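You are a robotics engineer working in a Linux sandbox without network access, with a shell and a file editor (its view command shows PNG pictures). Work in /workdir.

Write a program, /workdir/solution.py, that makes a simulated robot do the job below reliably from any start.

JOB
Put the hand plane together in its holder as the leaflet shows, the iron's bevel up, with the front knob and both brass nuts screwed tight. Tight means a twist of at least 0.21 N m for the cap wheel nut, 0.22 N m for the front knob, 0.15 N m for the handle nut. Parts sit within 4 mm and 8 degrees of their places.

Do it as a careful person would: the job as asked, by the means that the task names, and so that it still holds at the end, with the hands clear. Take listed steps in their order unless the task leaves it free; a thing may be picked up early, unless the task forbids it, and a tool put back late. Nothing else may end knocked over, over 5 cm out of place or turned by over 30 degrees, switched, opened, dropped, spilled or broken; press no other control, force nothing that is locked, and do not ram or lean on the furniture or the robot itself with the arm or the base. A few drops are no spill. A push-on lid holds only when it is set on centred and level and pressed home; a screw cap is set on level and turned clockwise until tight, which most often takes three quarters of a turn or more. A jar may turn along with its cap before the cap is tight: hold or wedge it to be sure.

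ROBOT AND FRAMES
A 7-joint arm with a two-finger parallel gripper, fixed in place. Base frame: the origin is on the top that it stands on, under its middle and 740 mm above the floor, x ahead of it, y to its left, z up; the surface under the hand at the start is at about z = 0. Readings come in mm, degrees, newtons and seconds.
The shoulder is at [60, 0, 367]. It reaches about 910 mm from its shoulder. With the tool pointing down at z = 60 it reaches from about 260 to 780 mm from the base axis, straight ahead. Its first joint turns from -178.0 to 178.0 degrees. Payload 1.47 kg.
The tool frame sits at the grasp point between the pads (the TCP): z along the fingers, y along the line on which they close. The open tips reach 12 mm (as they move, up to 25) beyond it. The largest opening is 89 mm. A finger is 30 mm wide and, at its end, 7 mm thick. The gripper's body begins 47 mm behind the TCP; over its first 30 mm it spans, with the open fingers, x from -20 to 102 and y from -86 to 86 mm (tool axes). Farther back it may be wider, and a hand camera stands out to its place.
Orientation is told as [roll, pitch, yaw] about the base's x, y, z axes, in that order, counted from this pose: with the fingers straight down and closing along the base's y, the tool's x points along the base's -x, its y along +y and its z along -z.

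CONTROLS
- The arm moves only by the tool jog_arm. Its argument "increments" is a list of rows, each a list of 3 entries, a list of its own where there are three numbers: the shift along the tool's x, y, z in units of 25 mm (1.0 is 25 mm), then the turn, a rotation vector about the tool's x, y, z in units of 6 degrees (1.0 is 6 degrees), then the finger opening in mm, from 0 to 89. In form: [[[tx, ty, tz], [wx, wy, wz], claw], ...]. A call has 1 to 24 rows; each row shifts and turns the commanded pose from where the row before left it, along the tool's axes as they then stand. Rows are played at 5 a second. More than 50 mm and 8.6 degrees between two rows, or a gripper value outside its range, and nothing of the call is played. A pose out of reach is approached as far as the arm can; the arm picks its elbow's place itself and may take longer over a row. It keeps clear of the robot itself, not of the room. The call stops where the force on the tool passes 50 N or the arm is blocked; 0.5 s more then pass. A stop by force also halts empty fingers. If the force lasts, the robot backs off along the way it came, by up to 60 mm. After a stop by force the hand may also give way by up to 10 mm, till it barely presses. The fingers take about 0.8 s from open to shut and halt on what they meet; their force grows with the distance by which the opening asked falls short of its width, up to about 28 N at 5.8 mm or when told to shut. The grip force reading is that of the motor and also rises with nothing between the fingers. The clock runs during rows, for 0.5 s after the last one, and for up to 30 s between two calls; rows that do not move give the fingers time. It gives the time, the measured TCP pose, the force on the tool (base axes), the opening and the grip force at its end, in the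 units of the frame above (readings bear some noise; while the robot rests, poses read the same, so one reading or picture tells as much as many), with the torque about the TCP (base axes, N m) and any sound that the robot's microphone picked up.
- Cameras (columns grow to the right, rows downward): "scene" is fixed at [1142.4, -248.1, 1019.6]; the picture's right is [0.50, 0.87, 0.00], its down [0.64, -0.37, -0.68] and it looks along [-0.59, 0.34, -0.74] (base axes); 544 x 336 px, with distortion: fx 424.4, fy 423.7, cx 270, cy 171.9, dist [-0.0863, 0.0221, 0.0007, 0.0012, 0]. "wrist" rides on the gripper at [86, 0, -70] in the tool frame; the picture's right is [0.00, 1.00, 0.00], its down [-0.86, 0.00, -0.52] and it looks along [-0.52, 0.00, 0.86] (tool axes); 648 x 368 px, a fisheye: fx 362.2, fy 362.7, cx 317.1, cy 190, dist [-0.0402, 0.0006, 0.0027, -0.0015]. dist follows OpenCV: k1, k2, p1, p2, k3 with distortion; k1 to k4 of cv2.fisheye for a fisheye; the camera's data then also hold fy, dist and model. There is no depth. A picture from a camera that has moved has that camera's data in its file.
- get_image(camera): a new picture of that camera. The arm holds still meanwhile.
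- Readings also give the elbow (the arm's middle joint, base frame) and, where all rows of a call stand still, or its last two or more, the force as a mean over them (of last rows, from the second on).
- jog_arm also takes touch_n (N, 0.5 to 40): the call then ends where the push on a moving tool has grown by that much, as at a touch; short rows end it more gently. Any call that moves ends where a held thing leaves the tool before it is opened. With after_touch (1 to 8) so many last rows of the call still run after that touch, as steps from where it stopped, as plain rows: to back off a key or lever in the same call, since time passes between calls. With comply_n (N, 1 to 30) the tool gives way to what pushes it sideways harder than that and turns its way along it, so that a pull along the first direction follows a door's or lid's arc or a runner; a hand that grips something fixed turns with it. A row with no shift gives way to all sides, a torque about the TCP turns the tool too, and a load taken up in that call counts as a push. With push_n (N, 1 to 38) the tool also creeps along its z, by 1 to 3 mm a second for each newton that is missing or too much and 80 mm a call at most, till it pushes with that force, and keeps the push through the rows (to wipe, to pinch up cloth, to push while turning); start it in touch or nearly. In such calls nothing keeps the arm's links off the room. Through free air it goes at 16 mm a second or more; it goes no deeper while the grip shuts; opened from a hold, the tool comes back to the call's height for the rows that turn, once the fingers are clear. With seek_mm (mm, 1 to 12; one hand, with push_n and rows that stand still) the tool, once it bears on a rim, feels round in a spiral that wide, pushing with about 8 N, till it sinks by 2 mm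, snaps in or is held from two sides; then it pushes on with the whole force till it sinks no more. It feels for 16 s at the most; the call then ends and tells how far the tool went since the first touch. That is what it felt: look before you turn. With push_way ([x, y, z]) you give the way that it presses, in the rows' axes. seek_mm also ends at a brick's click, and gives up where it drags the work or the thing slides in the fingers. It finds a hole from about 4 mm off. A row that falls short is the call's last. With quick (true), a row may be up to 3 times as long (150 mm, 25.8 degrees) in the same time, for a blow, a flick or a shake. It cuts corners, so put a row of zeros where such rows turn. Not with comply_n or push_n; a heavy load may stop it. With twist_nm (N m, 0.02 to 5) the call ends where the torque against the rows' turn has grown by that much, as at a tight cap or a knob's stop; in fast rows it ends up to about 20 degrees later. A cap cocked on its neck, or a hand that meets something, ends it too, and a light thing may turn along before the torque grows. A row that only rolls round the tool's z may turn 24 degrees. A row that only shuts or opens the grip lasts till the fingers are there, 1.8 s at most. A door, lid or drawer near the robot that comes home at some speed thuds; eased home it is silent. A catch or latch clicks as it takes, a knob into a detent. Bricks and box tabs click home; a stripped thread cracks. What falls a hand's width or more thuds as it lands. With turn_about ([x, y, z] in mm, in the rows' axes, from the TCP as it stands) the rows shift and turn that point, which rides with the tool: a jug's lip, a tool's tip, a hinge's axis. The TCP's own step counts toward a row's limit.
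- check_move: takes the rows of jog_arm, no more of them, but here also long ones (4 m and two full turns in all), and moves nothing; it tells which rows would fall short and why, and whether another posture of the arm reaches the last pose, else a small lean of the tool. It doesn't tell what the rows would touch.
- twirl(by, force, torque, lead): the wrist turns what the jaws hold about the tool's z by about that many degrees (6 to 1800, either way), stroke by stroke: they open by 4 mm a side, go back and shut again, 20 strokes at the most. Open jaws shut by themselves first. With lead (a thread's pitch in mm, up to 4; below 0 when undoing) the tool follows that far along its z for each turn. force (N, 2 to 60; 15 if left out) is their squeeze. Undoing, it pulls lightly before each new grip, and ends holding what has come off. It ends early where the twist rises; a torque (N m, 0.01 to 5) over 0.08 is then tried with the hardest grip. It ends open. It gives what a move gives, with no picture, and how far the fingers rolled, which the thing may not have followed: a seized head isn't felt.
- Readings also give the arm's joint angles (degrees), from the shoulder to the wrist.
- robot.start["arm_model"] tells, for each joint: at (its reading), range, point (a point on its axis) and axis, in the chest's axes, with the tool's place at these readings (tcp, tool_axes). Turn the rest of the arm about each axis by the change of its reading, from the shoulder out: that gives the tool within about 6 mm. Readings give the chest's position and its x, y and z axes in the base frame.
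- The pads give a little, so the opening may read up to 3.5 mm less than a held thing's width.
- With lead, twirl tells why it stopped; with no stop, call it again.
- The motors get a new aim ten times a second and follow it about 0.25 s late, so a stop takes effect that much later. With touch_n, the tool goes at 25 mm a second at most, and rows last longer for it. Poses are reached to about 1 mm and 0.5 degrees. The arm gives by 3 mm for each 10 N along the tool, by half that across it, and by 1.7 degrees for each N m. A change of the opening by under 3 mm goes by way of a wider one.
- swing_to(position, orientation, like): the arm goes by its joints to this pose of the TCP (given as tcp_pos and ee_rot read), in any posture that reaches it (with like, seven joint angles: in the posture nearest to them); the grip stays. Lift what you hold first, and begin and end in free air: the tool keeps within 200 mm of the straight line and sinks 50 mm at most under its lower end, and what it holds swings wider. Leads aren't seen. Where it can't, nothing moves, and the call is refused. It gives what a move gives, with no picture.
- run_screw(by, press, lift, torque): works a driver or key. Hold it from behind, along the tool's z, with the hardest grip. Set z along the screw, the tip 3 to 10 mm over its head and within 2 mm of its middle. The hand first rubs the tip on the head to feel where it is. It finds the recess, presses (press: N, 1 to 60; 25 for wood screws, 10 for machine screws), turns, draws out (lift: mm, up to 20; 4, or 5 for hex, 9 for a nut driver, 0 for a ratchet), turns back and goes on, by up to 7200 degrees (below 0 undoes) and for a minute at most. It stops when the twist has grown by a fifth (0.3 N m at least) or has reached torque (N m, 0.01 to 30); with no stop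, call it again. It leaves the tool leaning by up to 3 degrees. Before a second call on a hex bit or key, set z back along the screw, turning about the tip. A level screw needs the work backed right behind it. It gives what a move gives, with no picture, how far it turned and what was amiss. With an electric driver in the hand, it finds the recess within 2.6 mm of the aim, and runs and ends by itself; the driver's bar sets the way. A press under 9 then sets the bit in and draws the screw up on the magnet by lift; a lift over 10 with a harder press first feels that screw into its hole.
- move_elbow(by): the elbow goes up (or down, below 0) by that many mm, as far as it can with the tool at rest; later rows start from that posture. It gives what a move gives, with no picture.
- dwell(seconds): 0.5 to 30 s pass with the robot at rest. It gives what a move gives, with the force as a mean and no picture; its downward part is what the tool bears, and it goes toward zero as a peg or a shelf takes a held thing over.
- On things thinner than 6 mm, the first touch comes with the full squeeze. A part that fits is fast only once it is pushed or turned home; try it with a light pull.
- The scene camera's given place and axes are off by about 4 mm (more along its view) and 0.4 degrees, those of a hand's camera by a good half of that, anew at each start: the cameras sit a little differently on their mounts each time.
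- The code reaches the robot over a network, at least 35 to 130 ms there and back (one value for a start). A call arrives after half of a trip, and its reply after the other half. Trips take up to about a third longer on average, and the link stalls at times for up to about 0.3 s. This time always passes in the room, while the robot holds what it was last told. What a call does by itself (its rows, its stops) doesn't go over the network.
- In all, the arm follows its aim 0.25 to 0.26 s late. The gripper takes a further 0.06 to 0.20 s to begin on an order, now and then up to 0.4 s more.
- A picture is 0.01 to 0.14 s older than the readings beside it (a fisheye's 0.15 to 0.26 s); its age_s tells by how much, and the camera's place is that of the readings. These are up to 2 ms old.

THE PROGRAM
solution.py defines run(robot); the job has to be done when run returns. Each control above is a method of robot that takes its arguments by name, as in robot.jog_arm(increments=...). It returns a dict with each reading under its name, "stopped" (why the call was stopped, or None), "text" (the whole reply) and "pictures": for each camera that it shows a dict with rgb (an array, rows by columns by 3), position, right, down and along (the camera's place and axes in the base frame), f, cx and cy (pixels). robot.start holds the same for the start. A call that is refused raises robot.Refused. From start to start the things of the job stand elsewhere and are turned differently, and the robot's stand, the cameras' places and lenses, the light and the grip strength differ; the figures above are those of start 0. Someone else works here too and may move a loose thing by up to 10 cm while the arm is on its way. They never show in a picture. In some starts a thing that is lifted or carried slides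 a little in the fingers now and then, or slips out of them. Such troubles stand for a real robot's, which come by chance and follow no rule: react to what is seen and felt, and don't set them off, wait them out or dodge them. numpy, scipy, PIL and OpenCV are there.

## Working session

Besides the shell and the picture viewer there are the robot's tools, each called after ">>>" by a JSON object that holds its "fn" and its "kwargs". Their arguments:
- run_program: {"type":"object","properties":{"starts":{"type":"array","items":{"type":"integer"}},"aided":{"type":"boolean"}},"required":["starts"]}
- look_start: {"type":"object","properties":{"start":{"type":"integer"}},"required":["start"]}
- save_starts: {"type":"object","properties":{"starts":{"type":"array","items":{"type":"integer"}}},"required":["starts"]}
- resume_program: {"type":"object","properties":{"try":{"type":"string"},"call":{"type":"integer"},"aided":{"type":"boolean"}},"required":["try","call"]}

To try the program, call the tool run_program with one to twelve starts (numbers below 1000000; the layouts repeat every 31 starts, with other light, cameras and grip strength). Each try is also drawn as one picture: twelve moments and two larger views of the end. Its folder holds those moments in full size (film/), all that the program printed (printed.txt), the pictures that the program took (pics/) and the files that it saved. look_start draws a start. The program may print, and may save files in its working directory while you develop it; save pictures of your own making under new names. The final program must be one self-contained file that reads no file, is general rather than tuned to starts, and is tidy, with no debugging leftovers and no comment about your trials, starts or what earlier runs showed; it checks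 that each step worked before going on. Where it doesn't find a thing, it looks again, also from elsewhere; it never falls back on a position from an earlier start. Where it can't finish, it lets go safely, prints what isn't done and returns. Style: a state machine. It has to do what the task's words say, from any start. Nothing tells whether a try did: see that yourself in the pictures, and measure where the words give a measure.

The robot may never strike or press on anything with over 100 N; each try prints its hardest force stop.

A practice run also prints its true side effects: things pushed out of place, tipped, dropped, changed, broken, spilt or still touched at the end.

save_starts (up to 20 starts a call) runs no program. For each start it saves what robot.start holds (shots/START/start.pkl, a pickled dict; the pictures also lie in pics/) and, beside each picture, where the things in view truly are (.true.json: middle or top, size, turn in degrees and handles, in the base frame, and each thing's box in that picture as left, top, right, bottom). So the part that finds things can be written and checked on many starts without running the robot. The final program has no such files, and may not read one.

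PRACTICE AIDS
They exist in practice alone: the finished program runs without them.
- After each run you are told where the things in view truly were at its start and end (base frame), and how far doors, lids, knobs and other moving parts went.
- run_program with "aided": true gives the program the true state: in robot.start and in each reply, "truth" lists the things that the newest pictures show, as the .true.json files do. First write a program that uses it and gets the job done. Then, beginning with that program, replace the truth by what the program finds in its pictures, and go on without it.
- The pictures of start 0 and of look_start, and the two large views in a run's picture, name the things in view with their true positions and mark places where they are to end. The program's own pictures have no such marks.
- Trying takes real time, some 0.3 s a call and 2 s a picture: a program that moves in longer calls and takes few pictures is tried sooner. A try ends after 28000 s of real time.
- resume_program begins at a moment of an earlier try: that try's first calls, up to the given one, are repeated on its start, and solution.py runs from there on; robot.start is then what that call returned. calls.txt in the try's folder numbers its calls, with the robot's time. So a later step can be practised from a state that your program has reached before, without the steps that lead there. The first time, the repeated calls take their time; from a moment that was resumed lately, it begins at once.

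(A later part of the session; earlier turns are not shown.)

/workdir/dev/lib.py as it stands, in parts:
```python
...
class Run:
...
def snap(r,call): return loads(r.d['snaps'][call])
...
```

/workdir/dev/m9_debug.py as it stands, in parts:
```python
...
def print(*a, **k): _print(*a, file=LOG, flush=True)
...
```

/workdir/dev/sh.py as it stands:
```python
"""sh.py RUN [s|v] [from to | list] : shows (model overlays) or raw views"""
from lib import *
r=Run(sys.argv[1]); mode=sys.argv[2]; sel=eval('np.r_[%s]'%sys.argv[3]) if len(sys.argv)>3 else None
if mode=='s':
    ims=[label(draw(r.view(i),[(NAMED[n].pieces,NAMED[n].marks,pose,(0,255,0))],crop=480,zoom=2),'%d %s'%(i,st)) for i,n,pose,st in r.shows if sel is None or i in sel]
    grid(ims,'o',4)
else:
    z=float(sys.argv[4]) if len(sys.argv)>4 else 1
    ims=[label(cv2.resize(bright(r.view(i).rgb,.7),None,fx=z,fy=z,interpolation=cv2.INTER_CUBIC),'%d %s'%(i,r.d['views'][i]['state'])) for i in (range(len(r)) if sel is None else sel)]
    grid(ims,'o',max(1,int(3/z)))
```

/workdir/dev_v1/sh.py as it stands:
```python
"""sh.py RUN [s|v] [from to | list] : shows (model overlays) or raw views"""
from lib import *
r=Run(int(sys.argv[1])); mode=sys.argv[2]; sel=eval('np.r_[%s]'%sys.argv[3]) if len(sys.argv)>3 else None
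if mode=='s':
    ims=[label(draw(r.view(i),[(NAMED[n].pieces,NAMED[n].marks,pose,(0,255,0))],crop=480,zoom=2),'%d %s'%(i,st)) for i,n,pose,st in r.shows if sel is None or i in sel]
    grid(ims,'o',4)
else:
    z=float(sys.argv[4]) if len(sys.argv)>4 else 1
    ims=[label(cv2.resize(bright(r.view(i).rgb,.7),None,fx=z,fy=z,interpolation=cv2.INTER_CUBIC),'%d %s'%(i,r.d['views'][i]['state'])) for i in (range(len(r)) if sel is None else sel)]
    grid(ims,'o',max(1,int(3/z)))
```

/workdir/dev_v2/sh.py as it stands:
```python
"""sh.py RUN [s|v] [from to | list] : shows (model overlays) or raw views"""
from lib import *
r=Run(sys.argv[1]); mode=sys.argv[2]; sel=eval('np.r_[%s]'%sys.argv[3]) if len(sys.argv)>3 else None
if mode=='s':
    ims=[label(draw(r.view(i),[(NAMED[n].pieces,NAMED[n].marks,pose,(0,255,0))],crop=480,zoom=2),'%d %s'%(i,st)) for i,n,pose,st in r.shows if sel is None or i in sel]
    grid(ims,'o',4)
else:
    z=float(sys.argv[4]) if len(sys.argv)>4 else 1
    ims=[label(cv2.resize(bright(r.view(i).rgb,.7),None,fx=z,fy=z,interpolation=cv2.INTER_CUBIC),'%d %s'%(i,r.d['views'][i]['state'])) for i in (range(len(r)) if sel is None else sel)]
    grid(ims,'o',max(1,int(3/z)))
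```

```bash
        rng = np.random.default_rng(int(abs(j.world.holder[0, 3]) * 1000 + DBG['calls'] + SEED))
        k = min(len(poses) - 1, int(len(poses) * rng.uniform(*DROP)))
        DBG['dropped'][j.part.name] = 1
        _play(self, poses[:k]); self.claw = min(self.width + 12, 89)
        _play(self, poses[k:k + 1], 2); self.claw = 0; _play(self, [], 3)
        print('   DROPPED at', k, 'of', len(poses), self.tool[:3, 3], 'plane', apply(inv(j.world.plane), self.tool[:3, 3]))
        self.now['stopped'] = 'test drop'; return 'test drop'
    return _play(self, poses, still, **o)
Arm.play = play
class Halt(BaseException): pass
def watch(job):
    def wrapped(name):
        f = getattr(Job, name)
        def g(self):
            part = self.part.name if len(self.world.fitted) < 8 else '-'
            DBG['state'] = name + ' ' + part; DBG['part'] = part
            snapshot(self, g)
            print('[%d t=%.0f v%d] %s' % (DBG['calls'], DBG['t'], len(DBG['views']), DBG['state']))
            if STOP and DBG['state'].startswith(STOP) and DBG['calls'] != DBG.get('first'): raise Halt()
            try: return f(self)
            except Trouble as e:
                if 'test drop' not in str(e):
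                    print('   TROUBLE', DBG['state'], e); DBG['troubles'] = DBG.get('troubles', 0) + 1
                    if self.setbacks + 1 >= MAXT: raise Halt()
                raise
            except Exception:
                print(traceback.format_exc()[-1500:]); raise Halt()
        g.__name__ = name
        setattr(Job, name, g)
    for n in STATES:
        if hasattr(Job, n): wrapped(n)
STATES = 'find_holder survey calibrate search approach pick carry insert tighten release regrip put_down recover give_up inspect'.split()
def run(robot):
    spy = Spy(robot)
    for t in robot.start.get('truth') or []: DBG['truth'][t['name']] = t
    try:
        if RESUME:
            d = Un(io.BytesIO(zlib.decompress(base64.b64decode(RESUME[1])))).load(); DBG['calls'] = DBG['first'] = RESUME[0]
            spy.start = d['arm']['now']; DBG['dropped'] = d.get('dropped', {})
            Chain.__init__ = lambda s, start: vars(s).update(d['chain'])
            job = Job(spy); vars(job).update(d['job']); vars(job.world).update(d['world']); vars(job.arm).update(d['arm'])
            for v in pickle.loads(base64.b64decode(RESUME[2])):
                v['picture']['rgb'] = cv2.imdecode(v['picture']['rgb'], 1)
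                job.record.append(View(v['picture'], v['tool'], job.arm.mount, v['opening'])); job.record[-1].index = len(DBG['views']); DBG['views'].append(v)
            first = d['state']
            if AT: DBG['calls'] = DBG['first'] = AT; job.arm.now = robot.start if 'tcp_pos' in robot.start else robot.dwell(seconds=0.5); job.arm.aim = job.arm.tool
        else:
            job = Job(spy); first = 'find_holder'
        DBG['part'] = job.part.name if len(job.world.fitted) < 8 else None
        watch(job)
        DBG['job'] = job
        if EXPERIMENT: EXPERIMENT(job)
        else: job.run(getattr(job, first))
    except Halt:
        pass
    except Exception:
        print(traceback.format_exc()[-1500:])
    print('END calls', DBG['calls'], 't', DBG['t'], 'pictures', len(DBG['views']), 'cpu %.0f' % time.process_time())
    j = DBG.get('job')
    print('FITTED', len(j.world.fitted), 'troubles', DBG.get('troubles', 0))
    L = open('log.txt').read().split('\n')
    _print(' ; '.join(l.strip()[:70] for l in L if 'TROUBLE' in l or 'Error' in l or l.startswith(('FITTED', 'END')))[-400:])
    for v in DBG['views']:
        v['picture'] = dict(v['picture'], rgb=cv2.imencode('.png', v['picture']['rgb'])[1])
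    pickle.dump(dict(views=DBG['views'], shows=DBG['shows'], snaps=DBG['snaps'], exams=DBG['exams'], mount=j.arm.mount, plane=j.world.plane, holder=j.world.holder, leaflet=j.world.leaflet), open('dbg.pkl', 'wb'))
EXPERIMENT = None
E
python3 - <<'E'
from ed import *
between('build.py',"    src+='STOP=","    if 'exp'","""    src+='STOP=%r\\n'%A.get('stop')
    src+='FAST=%r\\nMAXT=%d\\n'%('fast' in A,int(A.get('maxt',99)))
    src+='DROP=%s\\nDROP_PARTS=%s\\nSEED=%s\\n'%(A.get('drop'),'[%s]'%A['parts'] if 'parts' in A else None,A.get('seed',0))
    src+='AT=%d\\n'%int(A.get('at',0))
    if 'resume' in A:
        r,c=A['resume'].split(':'); r,st=(r.split('.')+['*'])[:2]; d=pickle.load(open(glob.glob('/workdir/runs/%03d_start%s/dbg.pkl'%(int(r),st))[0],'rb'))
        import io
        class Un(pickle.Unpickler):
            def persistent_load(s,k): return type('T',(),{})
        rec=[dict(d['views'][i],truth=None) for i in Un(io.BytesIO(d['snaps'][int(c)])).load().get('record',[])]
        import cv2
        for v in rec: v['picture']=dict(v['picture'],rgb=cv2.imencode('.jpg',cv2.imdecode(v['picture']['rgb'],1),[1,97,cv2.IMWRITE_JPEG_SAMPLING_FACTOR,cv2.IMWRITE_JPEG_SAMPLING_FACTOR_444])[1])
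        src+='RESUME=(%d,%r,%r)\\n'%(int(c),base64.b64encode(zlib.compress(d['snaps'][int(c)])).decode(),base64.b64encode(pickle.dumps(rec)).decode())
    else: src+='RESUME=None\\n'
""")
between('lib.py','def snap(',None,'''def note(*a): print('  ',*a)
def loads(b):
    O={p.name:p for p in PARTS}; O.update(Hold=Hold,Grasp=Grasp)
    class Un(pickle.Unpickler):
        def persistent_load(s,k):
            if '/' in k:
                n,i=k.split('/'); g=O[n].grasps; return g[min(int(i),len(g)-1)]
            return O[k]
    return Un(io.BytesIO(b)).load()
def snap(r,call): return loads(r.d['snaps'][call])
def world_at(r,d):
    w=World(Chain.__new__(Chain)); vars(w.chain).update(snap(r,min(r.d['snaps']))['chain']); vars(w).update(d['world']); return w
def exam(r,k):
    e=loads(r.d['exams'][k]); views=[]
    for i,b in e['views']:
        v=r.view(i); v.index=i; v.before=None if b is None else r.view(b); views.append(v)
    return views,world_at(r,e),e['part'],e['spot'],e['truth']
''')
E
./build.py drop=0.1,1 maxt=4 fast
```

```text
built 1823 lines
```

>>> {"fn": "run_program", "kwargs": {"starts": [2,18], "aided": true}}

```text
start 2: the program ran to its end; ended at 1814 s after 640 calls; force stops 0; side effects: none; picture: runs/023_start2/film.png
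truly, at the start (base frame, mm): depth adjuster middle [387.0, 263.0, 10.0], turned -154.0 degrees; plane iron middle [214.0, 189.0, 16.0], turned -19.0 degrees; lever cap middle [94.0, 346.0, 10.0], turned -14.0 degrees; mouth lever middle [446.0, 69.0, 10.0], turned -120.0 degrees; plane handle middle [644.0, 134.0, 50.0], turned -71.0 degrees; cap wheel nut middle [349.0, 176.0, 14.0], turned 85.0 degrees; front knob middle [462.0, 136.0, 27.0], turned -85.0 degrees; handle nut middle [634.0, 349.0, 8.0], turned 156.0 degrees; iron rest middle [215.0, 189.0, 7.0], turned -19.0 degrees; plane body middle [400.0, 350.0, 67.0], turned 0.0 degrees; leaflet middle [350.0, 524.0, 133.0], turned 3.0 degrees
truly, at the end (base frame, mm): depth adjuster middle [429.0, 350.0, 22.0], turned 0.0 degrees; plane iron middle [385.0, 349.0, 25.0], turned 0.0 degrees; lever cap middle [379.0, 349.0, 37.0], turned 0.0 degrees; mouth lever middle [446.0, 69.0, 10.0], turned -120.0 degrees; plane handle middle [644.0, 134.0, 50.0], turned -71.0 degrees; cap wheel nut middle [342.0, 224.0, 12.0], turned 79.0 degrees; front knob middle [462.0, 136.0, 27.0], turned -85.0 degrees; handle nut middle [634.0, 349.0, 8.0], turned 156.0 degrees; plane body middle [400.0, 350.0, 67.0], turned 0.0 degrees; iron rest middle [215.0, 189.0, 7.0], turned -19.0 degrees; leaflet middle [350.0, 524.0, 133.0], turned 3.0 degrees
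TROUBLE approach cap wheel nut the hand does not get to it ; TROUBLE approach cap wheel nut the hand does not get to it ; TROUBLE approach cap wheel nut the hand does not get to it ; END calls 640 t 1814.2 pictures 116 cpu 2345 ; FITTED 3 troubles 3

start 18: the program ran to its end; ended at 604 s after 352 calls; force stops 0; side effects: lp iron is still touched; picture: runs/023_start18/film.png
truly, at the start (base frame, mm): depth adjuster middle [467.0, 88.0, 10.0], turned -106.0 degrees; plane iron middle [263.0, 162.0, 16.0], turned -1.0 degrees; lever cap middle [183.0, 390.0, 10.0], turned -28.0 degrees; mouth lever middle [333.0, 232.0, 10.0], turned -115.0 degrees; plane handle middle [448.0, 235.0, 50.0], turned -156.0 degrees; cap wheel nut middle [525.0, 256.0, 14.0], turned -3.0 degrees; front knob middle [611.0, 237.0, 27.0], turned 21.0 degrees; handle nut middle [667.0, 263.0, 8.0], turned 43.0 degrees; iron rest middle [264.0, 162.0, 7.0], turned -1.0 degrees
truly, at the end (base frame, mm): depth adjuster middle [530.0, 350.0, 22.0], turned -1.0 degrees; plane iron middle [343.0, 293.0, 10.0], turned -29.0 degrees; lever cap middle [183.0, 390.0, 10.0], turned -28.0 degrees; mouth lever middle [333.0, 232.0, 10.0], turned -115.0 degrees; plane handle middle [448.0, 235.0, 50.0], turned -156.0 degrees; cap wheel nut middle [525.0, 256.0, 14.0], turned -3.0 degrees; front knob middle [611.0, 237.0, 27.0], turned 21.0 degrees; handle nut middle [667.0, 263.0, 8.0], turned 43.0 degrees; iron rest middle [264.0, 162.0, 7.0], turned -1.0 degrees; plane body middle [500.0, 350.0, 67.0], turned 0.0 degrees; leaflet middle [571.0, 536.0, 133.0], turned -9.0 degrees
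TROUBLE insert depth adjuster it has shifted in the fingers ; TROUBLE pick plane iron the fingers did not close on it ; TROUBLE pick plane iron the fingers did not close on it ; TROUBLE pick plane iron the fingers did not close on it ; END calls 352 t 604.1 pictures 87 cpu 49 ; FITTED 1 troubles 4
```

```bash
cd /workdir; cat > dev/dig.sh <<'E'
#!/bin/bash
# dig.sh RUN.START [from-call] [n lines]: recovery digest
r=${1%.*}; s=${1#*.}; f=/workdir/runs/$(printf %03d $r)_start$s/log.txt
awk -v c=${2:-0} '/^\[/{n=substr($1,2)+0} n>=c' $f | grep -v 'stock\|^   rim\|^   end\|truth-held\|   hold \|stopped in row.*changed by\|^[a-z].*: \|hypothesis\|twirl\|lifted\|\] release\|\] recover\|\] carry\|\] pick\|\] inspect\|\] tighten\|   exam [0-9]' | cut -c1-${4:-125} | head -${3:-100}
E
chmod +x dev/dig.sh; dev/dig.sh 23.2 30 125
```

```text
[35 t=66 v13] approach depth adjuster
   grasp True w 18 lean 14.00 cost 0.00 stood True
      truth depth adjuster [387.0, 263.0, 10.0] -154.0 0 [0.0, 21.0]
   located [386.69 262.3 ] -154.09 0.78
   located [386.36 262.45] -153.73 0.70
   gripped 17.90 27.60 [-0.6, 0.1, 0.2] [-0.25  0.91 -0.54 -0.38  0.1  -0.32]
      truth depth adjuster [388.0, 262.0, 10.0] -154.0 0 [0.0, 21.0]
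   DROPPED at 10 of 25 [404.3 297.1 105. ] plane [  4.33 -52.79 105.  ]
[55 t=96 v16] search depth adjuster
      truth depth adjuster [461.0, 344.0, 24.0] -60.0 86 [9.0, 38.0]
   examine [ 19.9  216.35  10.  ]
   found 0.00 17 18 19
   examine [462.55 337.09  25.  ]
   found 0.64 20 21 22 23 24 25
[84 t=149 v26] approach depth adjuster
   grasp False w 18 lean 23.20 cost 19.44 stood False
   located [469.44 349.27] -60.84 0.69
   gripped 19.30 27.70 [-1.0, -1.5, 0.2] [ 0.41  0.68  0.24 -0.28  0.3  -0.01]
      truth depth adjuster [460.0, 343.0, 24.0] -62.0 86 [9.0, 38.0]
[93 t=167 v28] put_down depth adjuster
   put down [ 1.02 -0.03  1.41  0.29 -0.12  0.01] tilt 55.02 low -1.20
[100 t=178 v29] search depth adjuster
      truth depth adjuster [515.0, 215.0, 8.0] -48.0 90 [-2.0, 19.0]
   examine [519.41 212.26  10.  ]
   found 0.78 30 31 32
[110 t=201 v33] approach depth adjuster
   grasp False w 66.20 lean 20.25 cost 10.55 stood False
   located [522.54 221.5 ] -48.64 0.59
   gripped 67.00 27.70 [0.0, -0.1, -0.2] [ 0.51 -0.27  0.37 -0.28  0.07  0.11]
      truth depth adjuster [515.0, 215.0, 8.0] -49.0 90 [-2.0, 19.0]
[122 t=220 v35] put_down depth adjuster
   put down [-1.52  0.27 -0.21  0.05  0.3  -0.04] tilt 16.86 low 6.29
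[130 t=237 v36] search depth adjuster
      truth depth adjuster [546.0, 7.0, 8.0] 7.0 90 [-2.0, 19.0]
   examine [549.75   6.07  10.  ]
   found 0.71 37 38 39
[141 t=263 v40] approach depth adjuster
   grasp False w 66.20 lean 50.00 cost 6.56 stood False
   located [546.86  -1.76] 5.72 0.53
   gripped 67.30 28.30 [-0.2, 0.1, 0.1] [-0.62 -0.29  0.4  -0.23 -0.1   0.05]
[155 t=284 v42] put_down depth adjuster
   put down [-1.17 -0.79  0.61 -0.26  0.06  0.11] tilt 0.29 low 3.96
[163 t=295 v43] search depth adjuster
      truth depth adjuster [549.0, -9.0, 10.0] 34.0 0 [0.0, 21.0]
   examine [553.11  -5.43  10.  ]
   found 0.74 44 45 46
[174 t=320 v47] approach depth adjuster
   grasp True w 18 lean 14.00 cost 0.00 stood True
   located [548.97  -8.83] 33.72 0.79
   located [549.03  -8.51] 33.55 0.71
   gripped 18.20 27.50 [0.3, 0.3, 0.7] [-0.23  0.26  0.17  0.01  0.2   0.05]
[190 t=352 v50] insert depth adjuster
      truth depth adjuster [429.0, 350.0, 22.0] 0.0 0 [12.0, 33.0]
   seated [-0.61  0.49  0.17  0.19 -0.13  0.56] 0.69 3
[216 t=385 v57] approach plane iron
   grasp True w 51 lean 0.00 cost 0.00 stood True
      truth plane iron [214.0, 189.0, 16.0] -19.0 0 [14.0, 19.0]
   located [214.34 188.84] -19.22 0.99
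   located [214.13 189.04] -19.28 0.78
   gripped 50.60 27.90 [0.0, -0.8, 0.2] [-0.24  0.09 -0.3  -0.1   0.1   0.02]
      truth plane iron [214.0, 189.0, 17.0] -19.0 0 [14.0, 19.0]
   DROPPED at 1 of 6 [313.5 230.7  87.4] plane [ -86.43 -119.25   87.4 ]
[233 t=413 v60] search plane iron
      truth plane iron [266.0, 239.0, 3.0] 3.0 0 [0.0, 5.0]
   examine [267.96 236.98  10.  ]
   found 0.91 61 62 63 64 65 66
[258 t=456 v67] approach plane iron
   grasp True w 51 lean 0.00 cost 0.00 stood True
   located [265.78 239.71] 2.97 1.00
   located [265.97 239.38] 3.00 0.94
   gripped 50.90 27.10 [0.2, 1.0, 3.2] [-0.61  0.38 -0.8   0.   -0.1   0.  ]
      truth plane iron [266.0, 239.0, 3.0] 4.0 0 [0.0, 5.0]
[273 t=483 v70] insert plane iron
      truth plane iron [385.0, 349.0, 25.0] 0.0 12 [12.0, 39.0]
   seated [-0.18 -1.02  0.29  0.02  0.04  0.22] 0.79 3
[299 t=517 v77] approach lever cap
   grasp True w 24 lean 6.00 cost 0.00 stood True
      truth lever cap [94.0, 346.0, 10.0] -14.0 12 [-14.0, 35.0]
   located [ 93.82 345.46] -14.32 0.88
   located [ 94.21 345.28] -14.08 0.79
   gripped 23.70 28.00 [0.0, 0.2, -0.3] [ 0.72 -0.03 -0.15  0.31 -0.   -0.08]
      truth lever cap [94.0, 345.0, 10.0] -14.0 12 [-14.0, 35.0]
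   DROPPED at 1 of 7 [202.4 339.9  89.7] plane [-197.59  -10.11   89.7 ]
[320 t=548 v80] search lever cap
      truth lever cap [154.0, 345.0, 10.0] -10.0 12 [-14.0, 35.0]
   examine [151.64 344.81  10.  ]
   found 0.94 81 82 83
[331 t=575 v84] approach lever cap
   grasp True w 24 lean 6.00 cost 0.00 stood True
   located [153.92 344.69] -10.27 0.90
   located [153.83 344.77] -10.37 0.84
   gripped 24.40 27.40 [-0.5, -0.4, 1.1] [-0.52  0.19  0.32 -0.08 -0.2  -0.17]
      truth lever cap [153.0, 345.0, 10.0] -10.0 12 [-14.0, 35.0]
[344 t=595 v87] insert lever cap
      truth lever cap [379.0, 349.0, 37.0] 0.0 0 [20.0, 55.0]
   seated [-0.66 -0.31  0.06 -0.08  0.98 -0.18] 0.61 3
[366 t=627 v93] approach cap wheel nut
   grasp True w 30 lean 0.00 cost 0.00 stood True
      truth cap wheel nut [349.0, 176.0, 14.0] 85.0 0 [0.0, 28.0]
   located [349.41 176.75] 0.00 0.94
   located [349.43 176.87] 0.00 0.86
   gripped 29.80 27.80 [-0.2, 0.3, 0.1] [ 0.04  0.13  0.33  0.1  -0.2   0.2 ]
   DROPPED at 4 of 5 [367.5 352.7 108.5] plane [-32.5    2.78 108.5 ]
[384 t=649 v96] search cap wheel nut
      truth cap wheel nut [365.0, 340.0, 53.0] 108.0 0 [39.0, 67.0]
   examine [360.91 346.58  25.  ]
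   found 0.72 97 98 99 100 101 102
[404 t=680 v103] approach cap wheel nut
   grasp False w 29 lean 60.12 cost 18.60 stood False
   located [366.48 338.31] -58.64 0.39
   gripped 30.00 27.00 [-0.4, -0.3, 0.1] [-0.22 -0.03 -0.59  0.06  0.38 -0.16]
      truth cap wheel nut [365.0, 339.0, 53.0] 108.0 0 [39.0, 67.0]
[419 t=706 v105] put_down cap wheel nut
   put down [ 0.19  1.46 -1.2  -0.36 -0.2  -0.01] tilt 77.51 low 0.77
[427 t=726 v106] search cap wheel nut
      truth cap wheel nut [342.0, 224.0, 12.0] 79.0 65 [-12.0, 37.0]
   examine [343.93 228.68  10.  ]
   found 0.91 107 108
[566 t=1381 v109] approach cap wheel nut
   TROUBLE approach cap wheel nut the hand does not get to it
[568 t=1412 v109] search cap wheel nut
   examine [345.1  225.08  10.  ]
   found 0.69 111 112
[577 t=1528 v113] approach cap wheel nut
   TROUBLE approach cap wheel nut the hand does not get to it
```

```bash
cd /workdir; dev/dig.sh 23.18 30 70; cd dev; python3 - <<'E'
from lib import *
r=Run('23.2')
for c in sorted(r.d['snaps']):
    if c>400:
        d=snap(r,c); n=d['arm']['now']; print(c,d['state'],np.round(n['tcp_pos']),np.round(n['ee_rot']),np.round(n['joint angles']))
E
sed -n '427,470p' ../runs/023_start2/calls.txt | awk '{printf "%s %s %s; ",$1,$2,$4}'
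```

```text
[39 t=72 v14] approach depth adjuster
   grasp True w 18 lean 14.00 cost 0.00 stood True
      truth depth adjuster [467.0, 88.0, 10.0] -106.0 0 [0.0, 21.0]
   located [467.54  88.16] -105.95 0.79
   located [467.66  88.16] -105.84 0.67
   gripped 17.90 27.50 [0.6, 0.3, 0.2] [ 0.25 -0.51  0.26 -0.16  0.1  -0.23]
   DROPPED at 17 of 19 [547.5 349.4 104.3] plane [ 47.51  -0.41 104.3 ]
[54 t=98 v17] search depth adjuster
      truth depth adjuster [517.0, 352.0, 27.0] 0.0 90 [12.0, 41.0]
   examine [525.86 350.15  25.  ]
   found 0.68 18 19 20 21 22 23
[76 t=143 v24] approach depth adjuster
   grasp False w 18 lean 10.00 cost 18.95 stood False
   located [517.6  341.51] 0.19 0.47
   gripped 18.00 28.20 [0.7, 0.2, 0.2] [ 0.27 -0.26  0.38  0.2  -0.   -0.01]
      truth depth adjuster [517.0, 352.0, 27.0] 0.0 90 [12.0, 42.0]
[86 t=160 v26] put_down depth adjuster
   put down [ 3.66 -2.38 -4.98 -0.29  0.07 -0.07] tilt 68.89 low 6.35
[93 t=170 v27] search depth adjuster
      truth depth adjuster [530.0, 119.0, 8.0] -2.0 90 [-2.0, 19.0]
   examine [534.18 117.81  10.  ]
   found 0.77 28 29 30
[105 t=198 v31] approach depth adjuster
   grasp False w 66.20 lean 20.00 cost 8.15 stood False
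   located [529.58 110.05] -3.36 0.59
   gripped 67.10 27.10 [-0.6, -0.7, 1.2] [ 0.48  0.24 -0.58 -0.11  0.    0.48]
[117 t=218 v33] put_down depth adjuster
   put down [-0.81  1.13  0.45  0.27 -0.05 -0.05] tilt 0.13 low 8.17
[125 t=231 v34] search depth adjuster
      truth depth adjuster [528.0, 114.0, 10.0] -4.0 0 [0.0, 21.0]
   examine [533.86 114.21  10.  ]
   found 0.81 35 36 37
[137 t=262 v38] approach depth adjuster
   grasp True w 18 lean 14.00 cost 0.00 stood True
   located [533.91 114.62] -2.70 0.55
   located [534.53 114.25] -4.11 0.46
   gripped 18.20 27.90 [-0.1, 0.3, -0.1] [-0.34 -0.01  0.3   0.17 -0.2  -0.1 ]
      truth depth adjuster [528.0, 115.0, 10.0] -4.0 0 [0.0, 21.0]
[154 t=290 v41] insert depth adjuster
   TROUBLE insert depth adjuster it has shifted in the fingers
[187 t=321 v49] put_down depth adjuster
   put down [-4.   -1.11 -2.76  0.23 -0.05 -0.12] tilt 0.26 low 7.64
[194 t=332 v50] approach depth adjuster
   grasp True w 18 lean 14.00 cost 0.00 stood True
      truth depth adjuster [525.0, 114.0, 10.0] 1.0 0 [0.0, 21.0]
   located [524.68 114.26] 0.48 0.65
   located [524.18 113.89] 0.59 0.64
   gripped 18.30 27.80 [-0.2, 0.9, 0.8] [ 0.59 -0.36 -0.13 -0.05 -0.1   0.19]
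      truth depth adjuster [525.0, 114.0, 10.0] 0.0 0 [0.0, 21.0]
[206 t=350 v53] insert depth adjuster
      truth depth adjuster [530.0, 350.0, 22.0] 0.0 0 [12.0, 33.0]
   seated [ 0.25 -0.59  1.39  0.1   0.68 -0.03] 0.62 3
[234 t=385 v60] approach plane iron
   grasp True w 51 lean 0.00 cost 0.00 stood True
      truth plane iron [263.0, 162.0, 16.0] -1.0 0 [14.0, 19.0]
   located [262.78 162.65] -1.43 1.00
   located [262.7  162.66] -1.50 0.89
   gripped 51.10 27.70 [-0.7, 0.4, 1.9] [ 0.38 -0.31  0.3  -0.   -0.2  -0.2 ]
      truth plane iron [263.0, 162.0, 16.0] -2.0 0 [14.0, 19.0]
   DROPPED at 7 of 12 [419.2 328.8 115.4] plane [-80.78 -21.07 115.4 ]
[251 t=415 v63] search plane iron
      truth plane iron [342.0, 295.0, 11.0] -26.0 19 [0.0, 22.0]
   examine [341.02 290.53  10.  ]
   found 0.90 64 65 66 67 68 69
[275 t=459 v70] approach plane iron
   grasp False w 51 lean 19.87 cost 3.41 stood False
   located [342.83 295.71] -25.42 0.94
   gripped 0.10 22.10 [-2.9, -5.0, 6.7] [-0.45 -1.29 -2.71  0.07 -0.28  0.19]
   TROUBLE pick plane iron the fingers did not close on it
[287 t=483 v71] search plane iron
404 approach [401. 354. 159.] [   0.   -1. -171.] [ 47.  19.  -2. 122.   1.  39.  36.]
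406 pick [268. 294. 123.] [ 10. -60.  13.] [  87.   11.  -10.  163. -126.   55.    2.]
419 put_down [347. 331. 117.] [  9. -59.  14.] [  79.   19.  -16.  150. -138.   48.    2.]
427 search [403. 218. 110.] [-10.  40. -14.] [  30.   73.  -15.   58. -153.  -91.   22.]
566 recover [363. 263. 143.] [   0.   -1. -121.] [  56.   32.  -20.  108. -166.  -43.  149.]
568 search [363. 263. 143.] [   0.   -1. -121.] [  56.   32.  -20.  108. -166.  -43.  149.]
577 recover [339. 263. 143.] [  0.  -1. -82.] [  56.   28.  -16.  113. -170.  -40.  115.]
579 search [339. 263. 143.] [  0.  -1. -82.] [  56.   28.  -16.  113. -170.  -40.  115.]
624 approach [366. 257. 144.] [  -0.   -1. -122.] [  65.   34.  -35.  110. -153.  -45.  138.]
427 725.6 jog_arm; 428 726.4 move_elbow; 429 732.4 move_elbow; 430 739.1 move_elbow; 431 744.9 move_elbow; 432 751.4 move_elbow; 433 757.9 move_elbow; 434 760.6 move_elbow; 435 765.9 move_elbow; 436 769.6 move_elbow; 437 775.4 move_elbow; 438 781.9 move_elbow; 439 788.3 move_elbow; 440 794.4 move_elbow; 441 798.6 move_elbow; 442 801.7 move_elbow; 443 806.4 move_elbow; 444 810.7 move_elbow; 445 816.6 move_elbow; 446 823.4 move_elbow; 447 829.0 move_elbow; 448 835.5 move_elbow; 449 841.3 move_elbow; 450 844.1 move_elbow; 451 849.0 move_elbow; 452 852.9 move_elbow; 453 858.7 move_elbow; 454 861.0 move_elbow; 455 867.5 move_elbow; 456 873.9 move_elbow; 457 877.9 move_elbow; 458 881.0 move_elbow; 459 885.4 move_elbow; 460 889.6 move_elbow; 461 895.8 move_elbow; 462 898.5 move_elbow; 463 904.1 move_elbow; 464 910.4 move_elbow; 465 915.8 move_elbow; 466 918.5 move_elbow; 467 923.1 move_elbow; 468 926.8 move_elbow; 469 932.7 move_elbow; 470 934.9 move_elbow; 
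```

```bash
cd /workdir; dev/dig.sh 23.18 275 30; cd dev; python3 sh.py 23.18 s 18:24,38,39,64:71; cp ../pics/o.png ../pics/o1.png
```

```text
[275 t=459 v70] approach plane iron
   grasp False w 51 lean 19.87 cost 3.41 stood False
   located [342.83 295.71] -25.42 0.94
   gripped 0.10 22.10 [-2.9, -5.0, 6.7] [-0.45 -1.29 -2.71  0.07 -0.28  0.19]
   TROUBLE pick plane iron the fingers did not close on it
[287 t=483 v71] search plane iron
      truth plane iron [343.0, 295.0, 11.0] -27.0 19 [0.0, 21.0]
   examine [339.5  289.74  10.  ]
   found 0.89 72 73 74 75 76 77
[308 t=523 v78] approach plane iron
   grasp False w 51 lean 19.22 cost 3.35 stood False
   located [343.09 295.49] -27.13 0.92
   gripped 0.00 21.60 [-4.3, -6.3, 10.6] [ 0.16 -2.22 -2.97  0.12 -0.43  0.34]
   TROUBLE pick plane iron the fingers did not close on it
[321 t=547 v79] search plane iron
      truth plane iron [342.0, 292.0, 10.0] -29.0 18 [0.0, 20.0]
   examine [340.26 287.83  10.  ]
   found 0.81 80 81 82 83 84 85
[344 t=589 v86] approach plane iron
   grasp False w 51 lean 18.07 cost 32.02 stood False
   located [341.58 291.7 ] -29.55 0.56
   gripped 0.00 22.20 [-3.3, -1.6, 10.5] [ 0.02 -0.08 -3.07  0.13  0.27 -0.15]
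   TROUBLE pick plane iron the fingers did not close on it
END calls 352 t 604.1 pictures 87 cpu 49
FITTED 1 troubles 4
(1932, 1932, 3)
```

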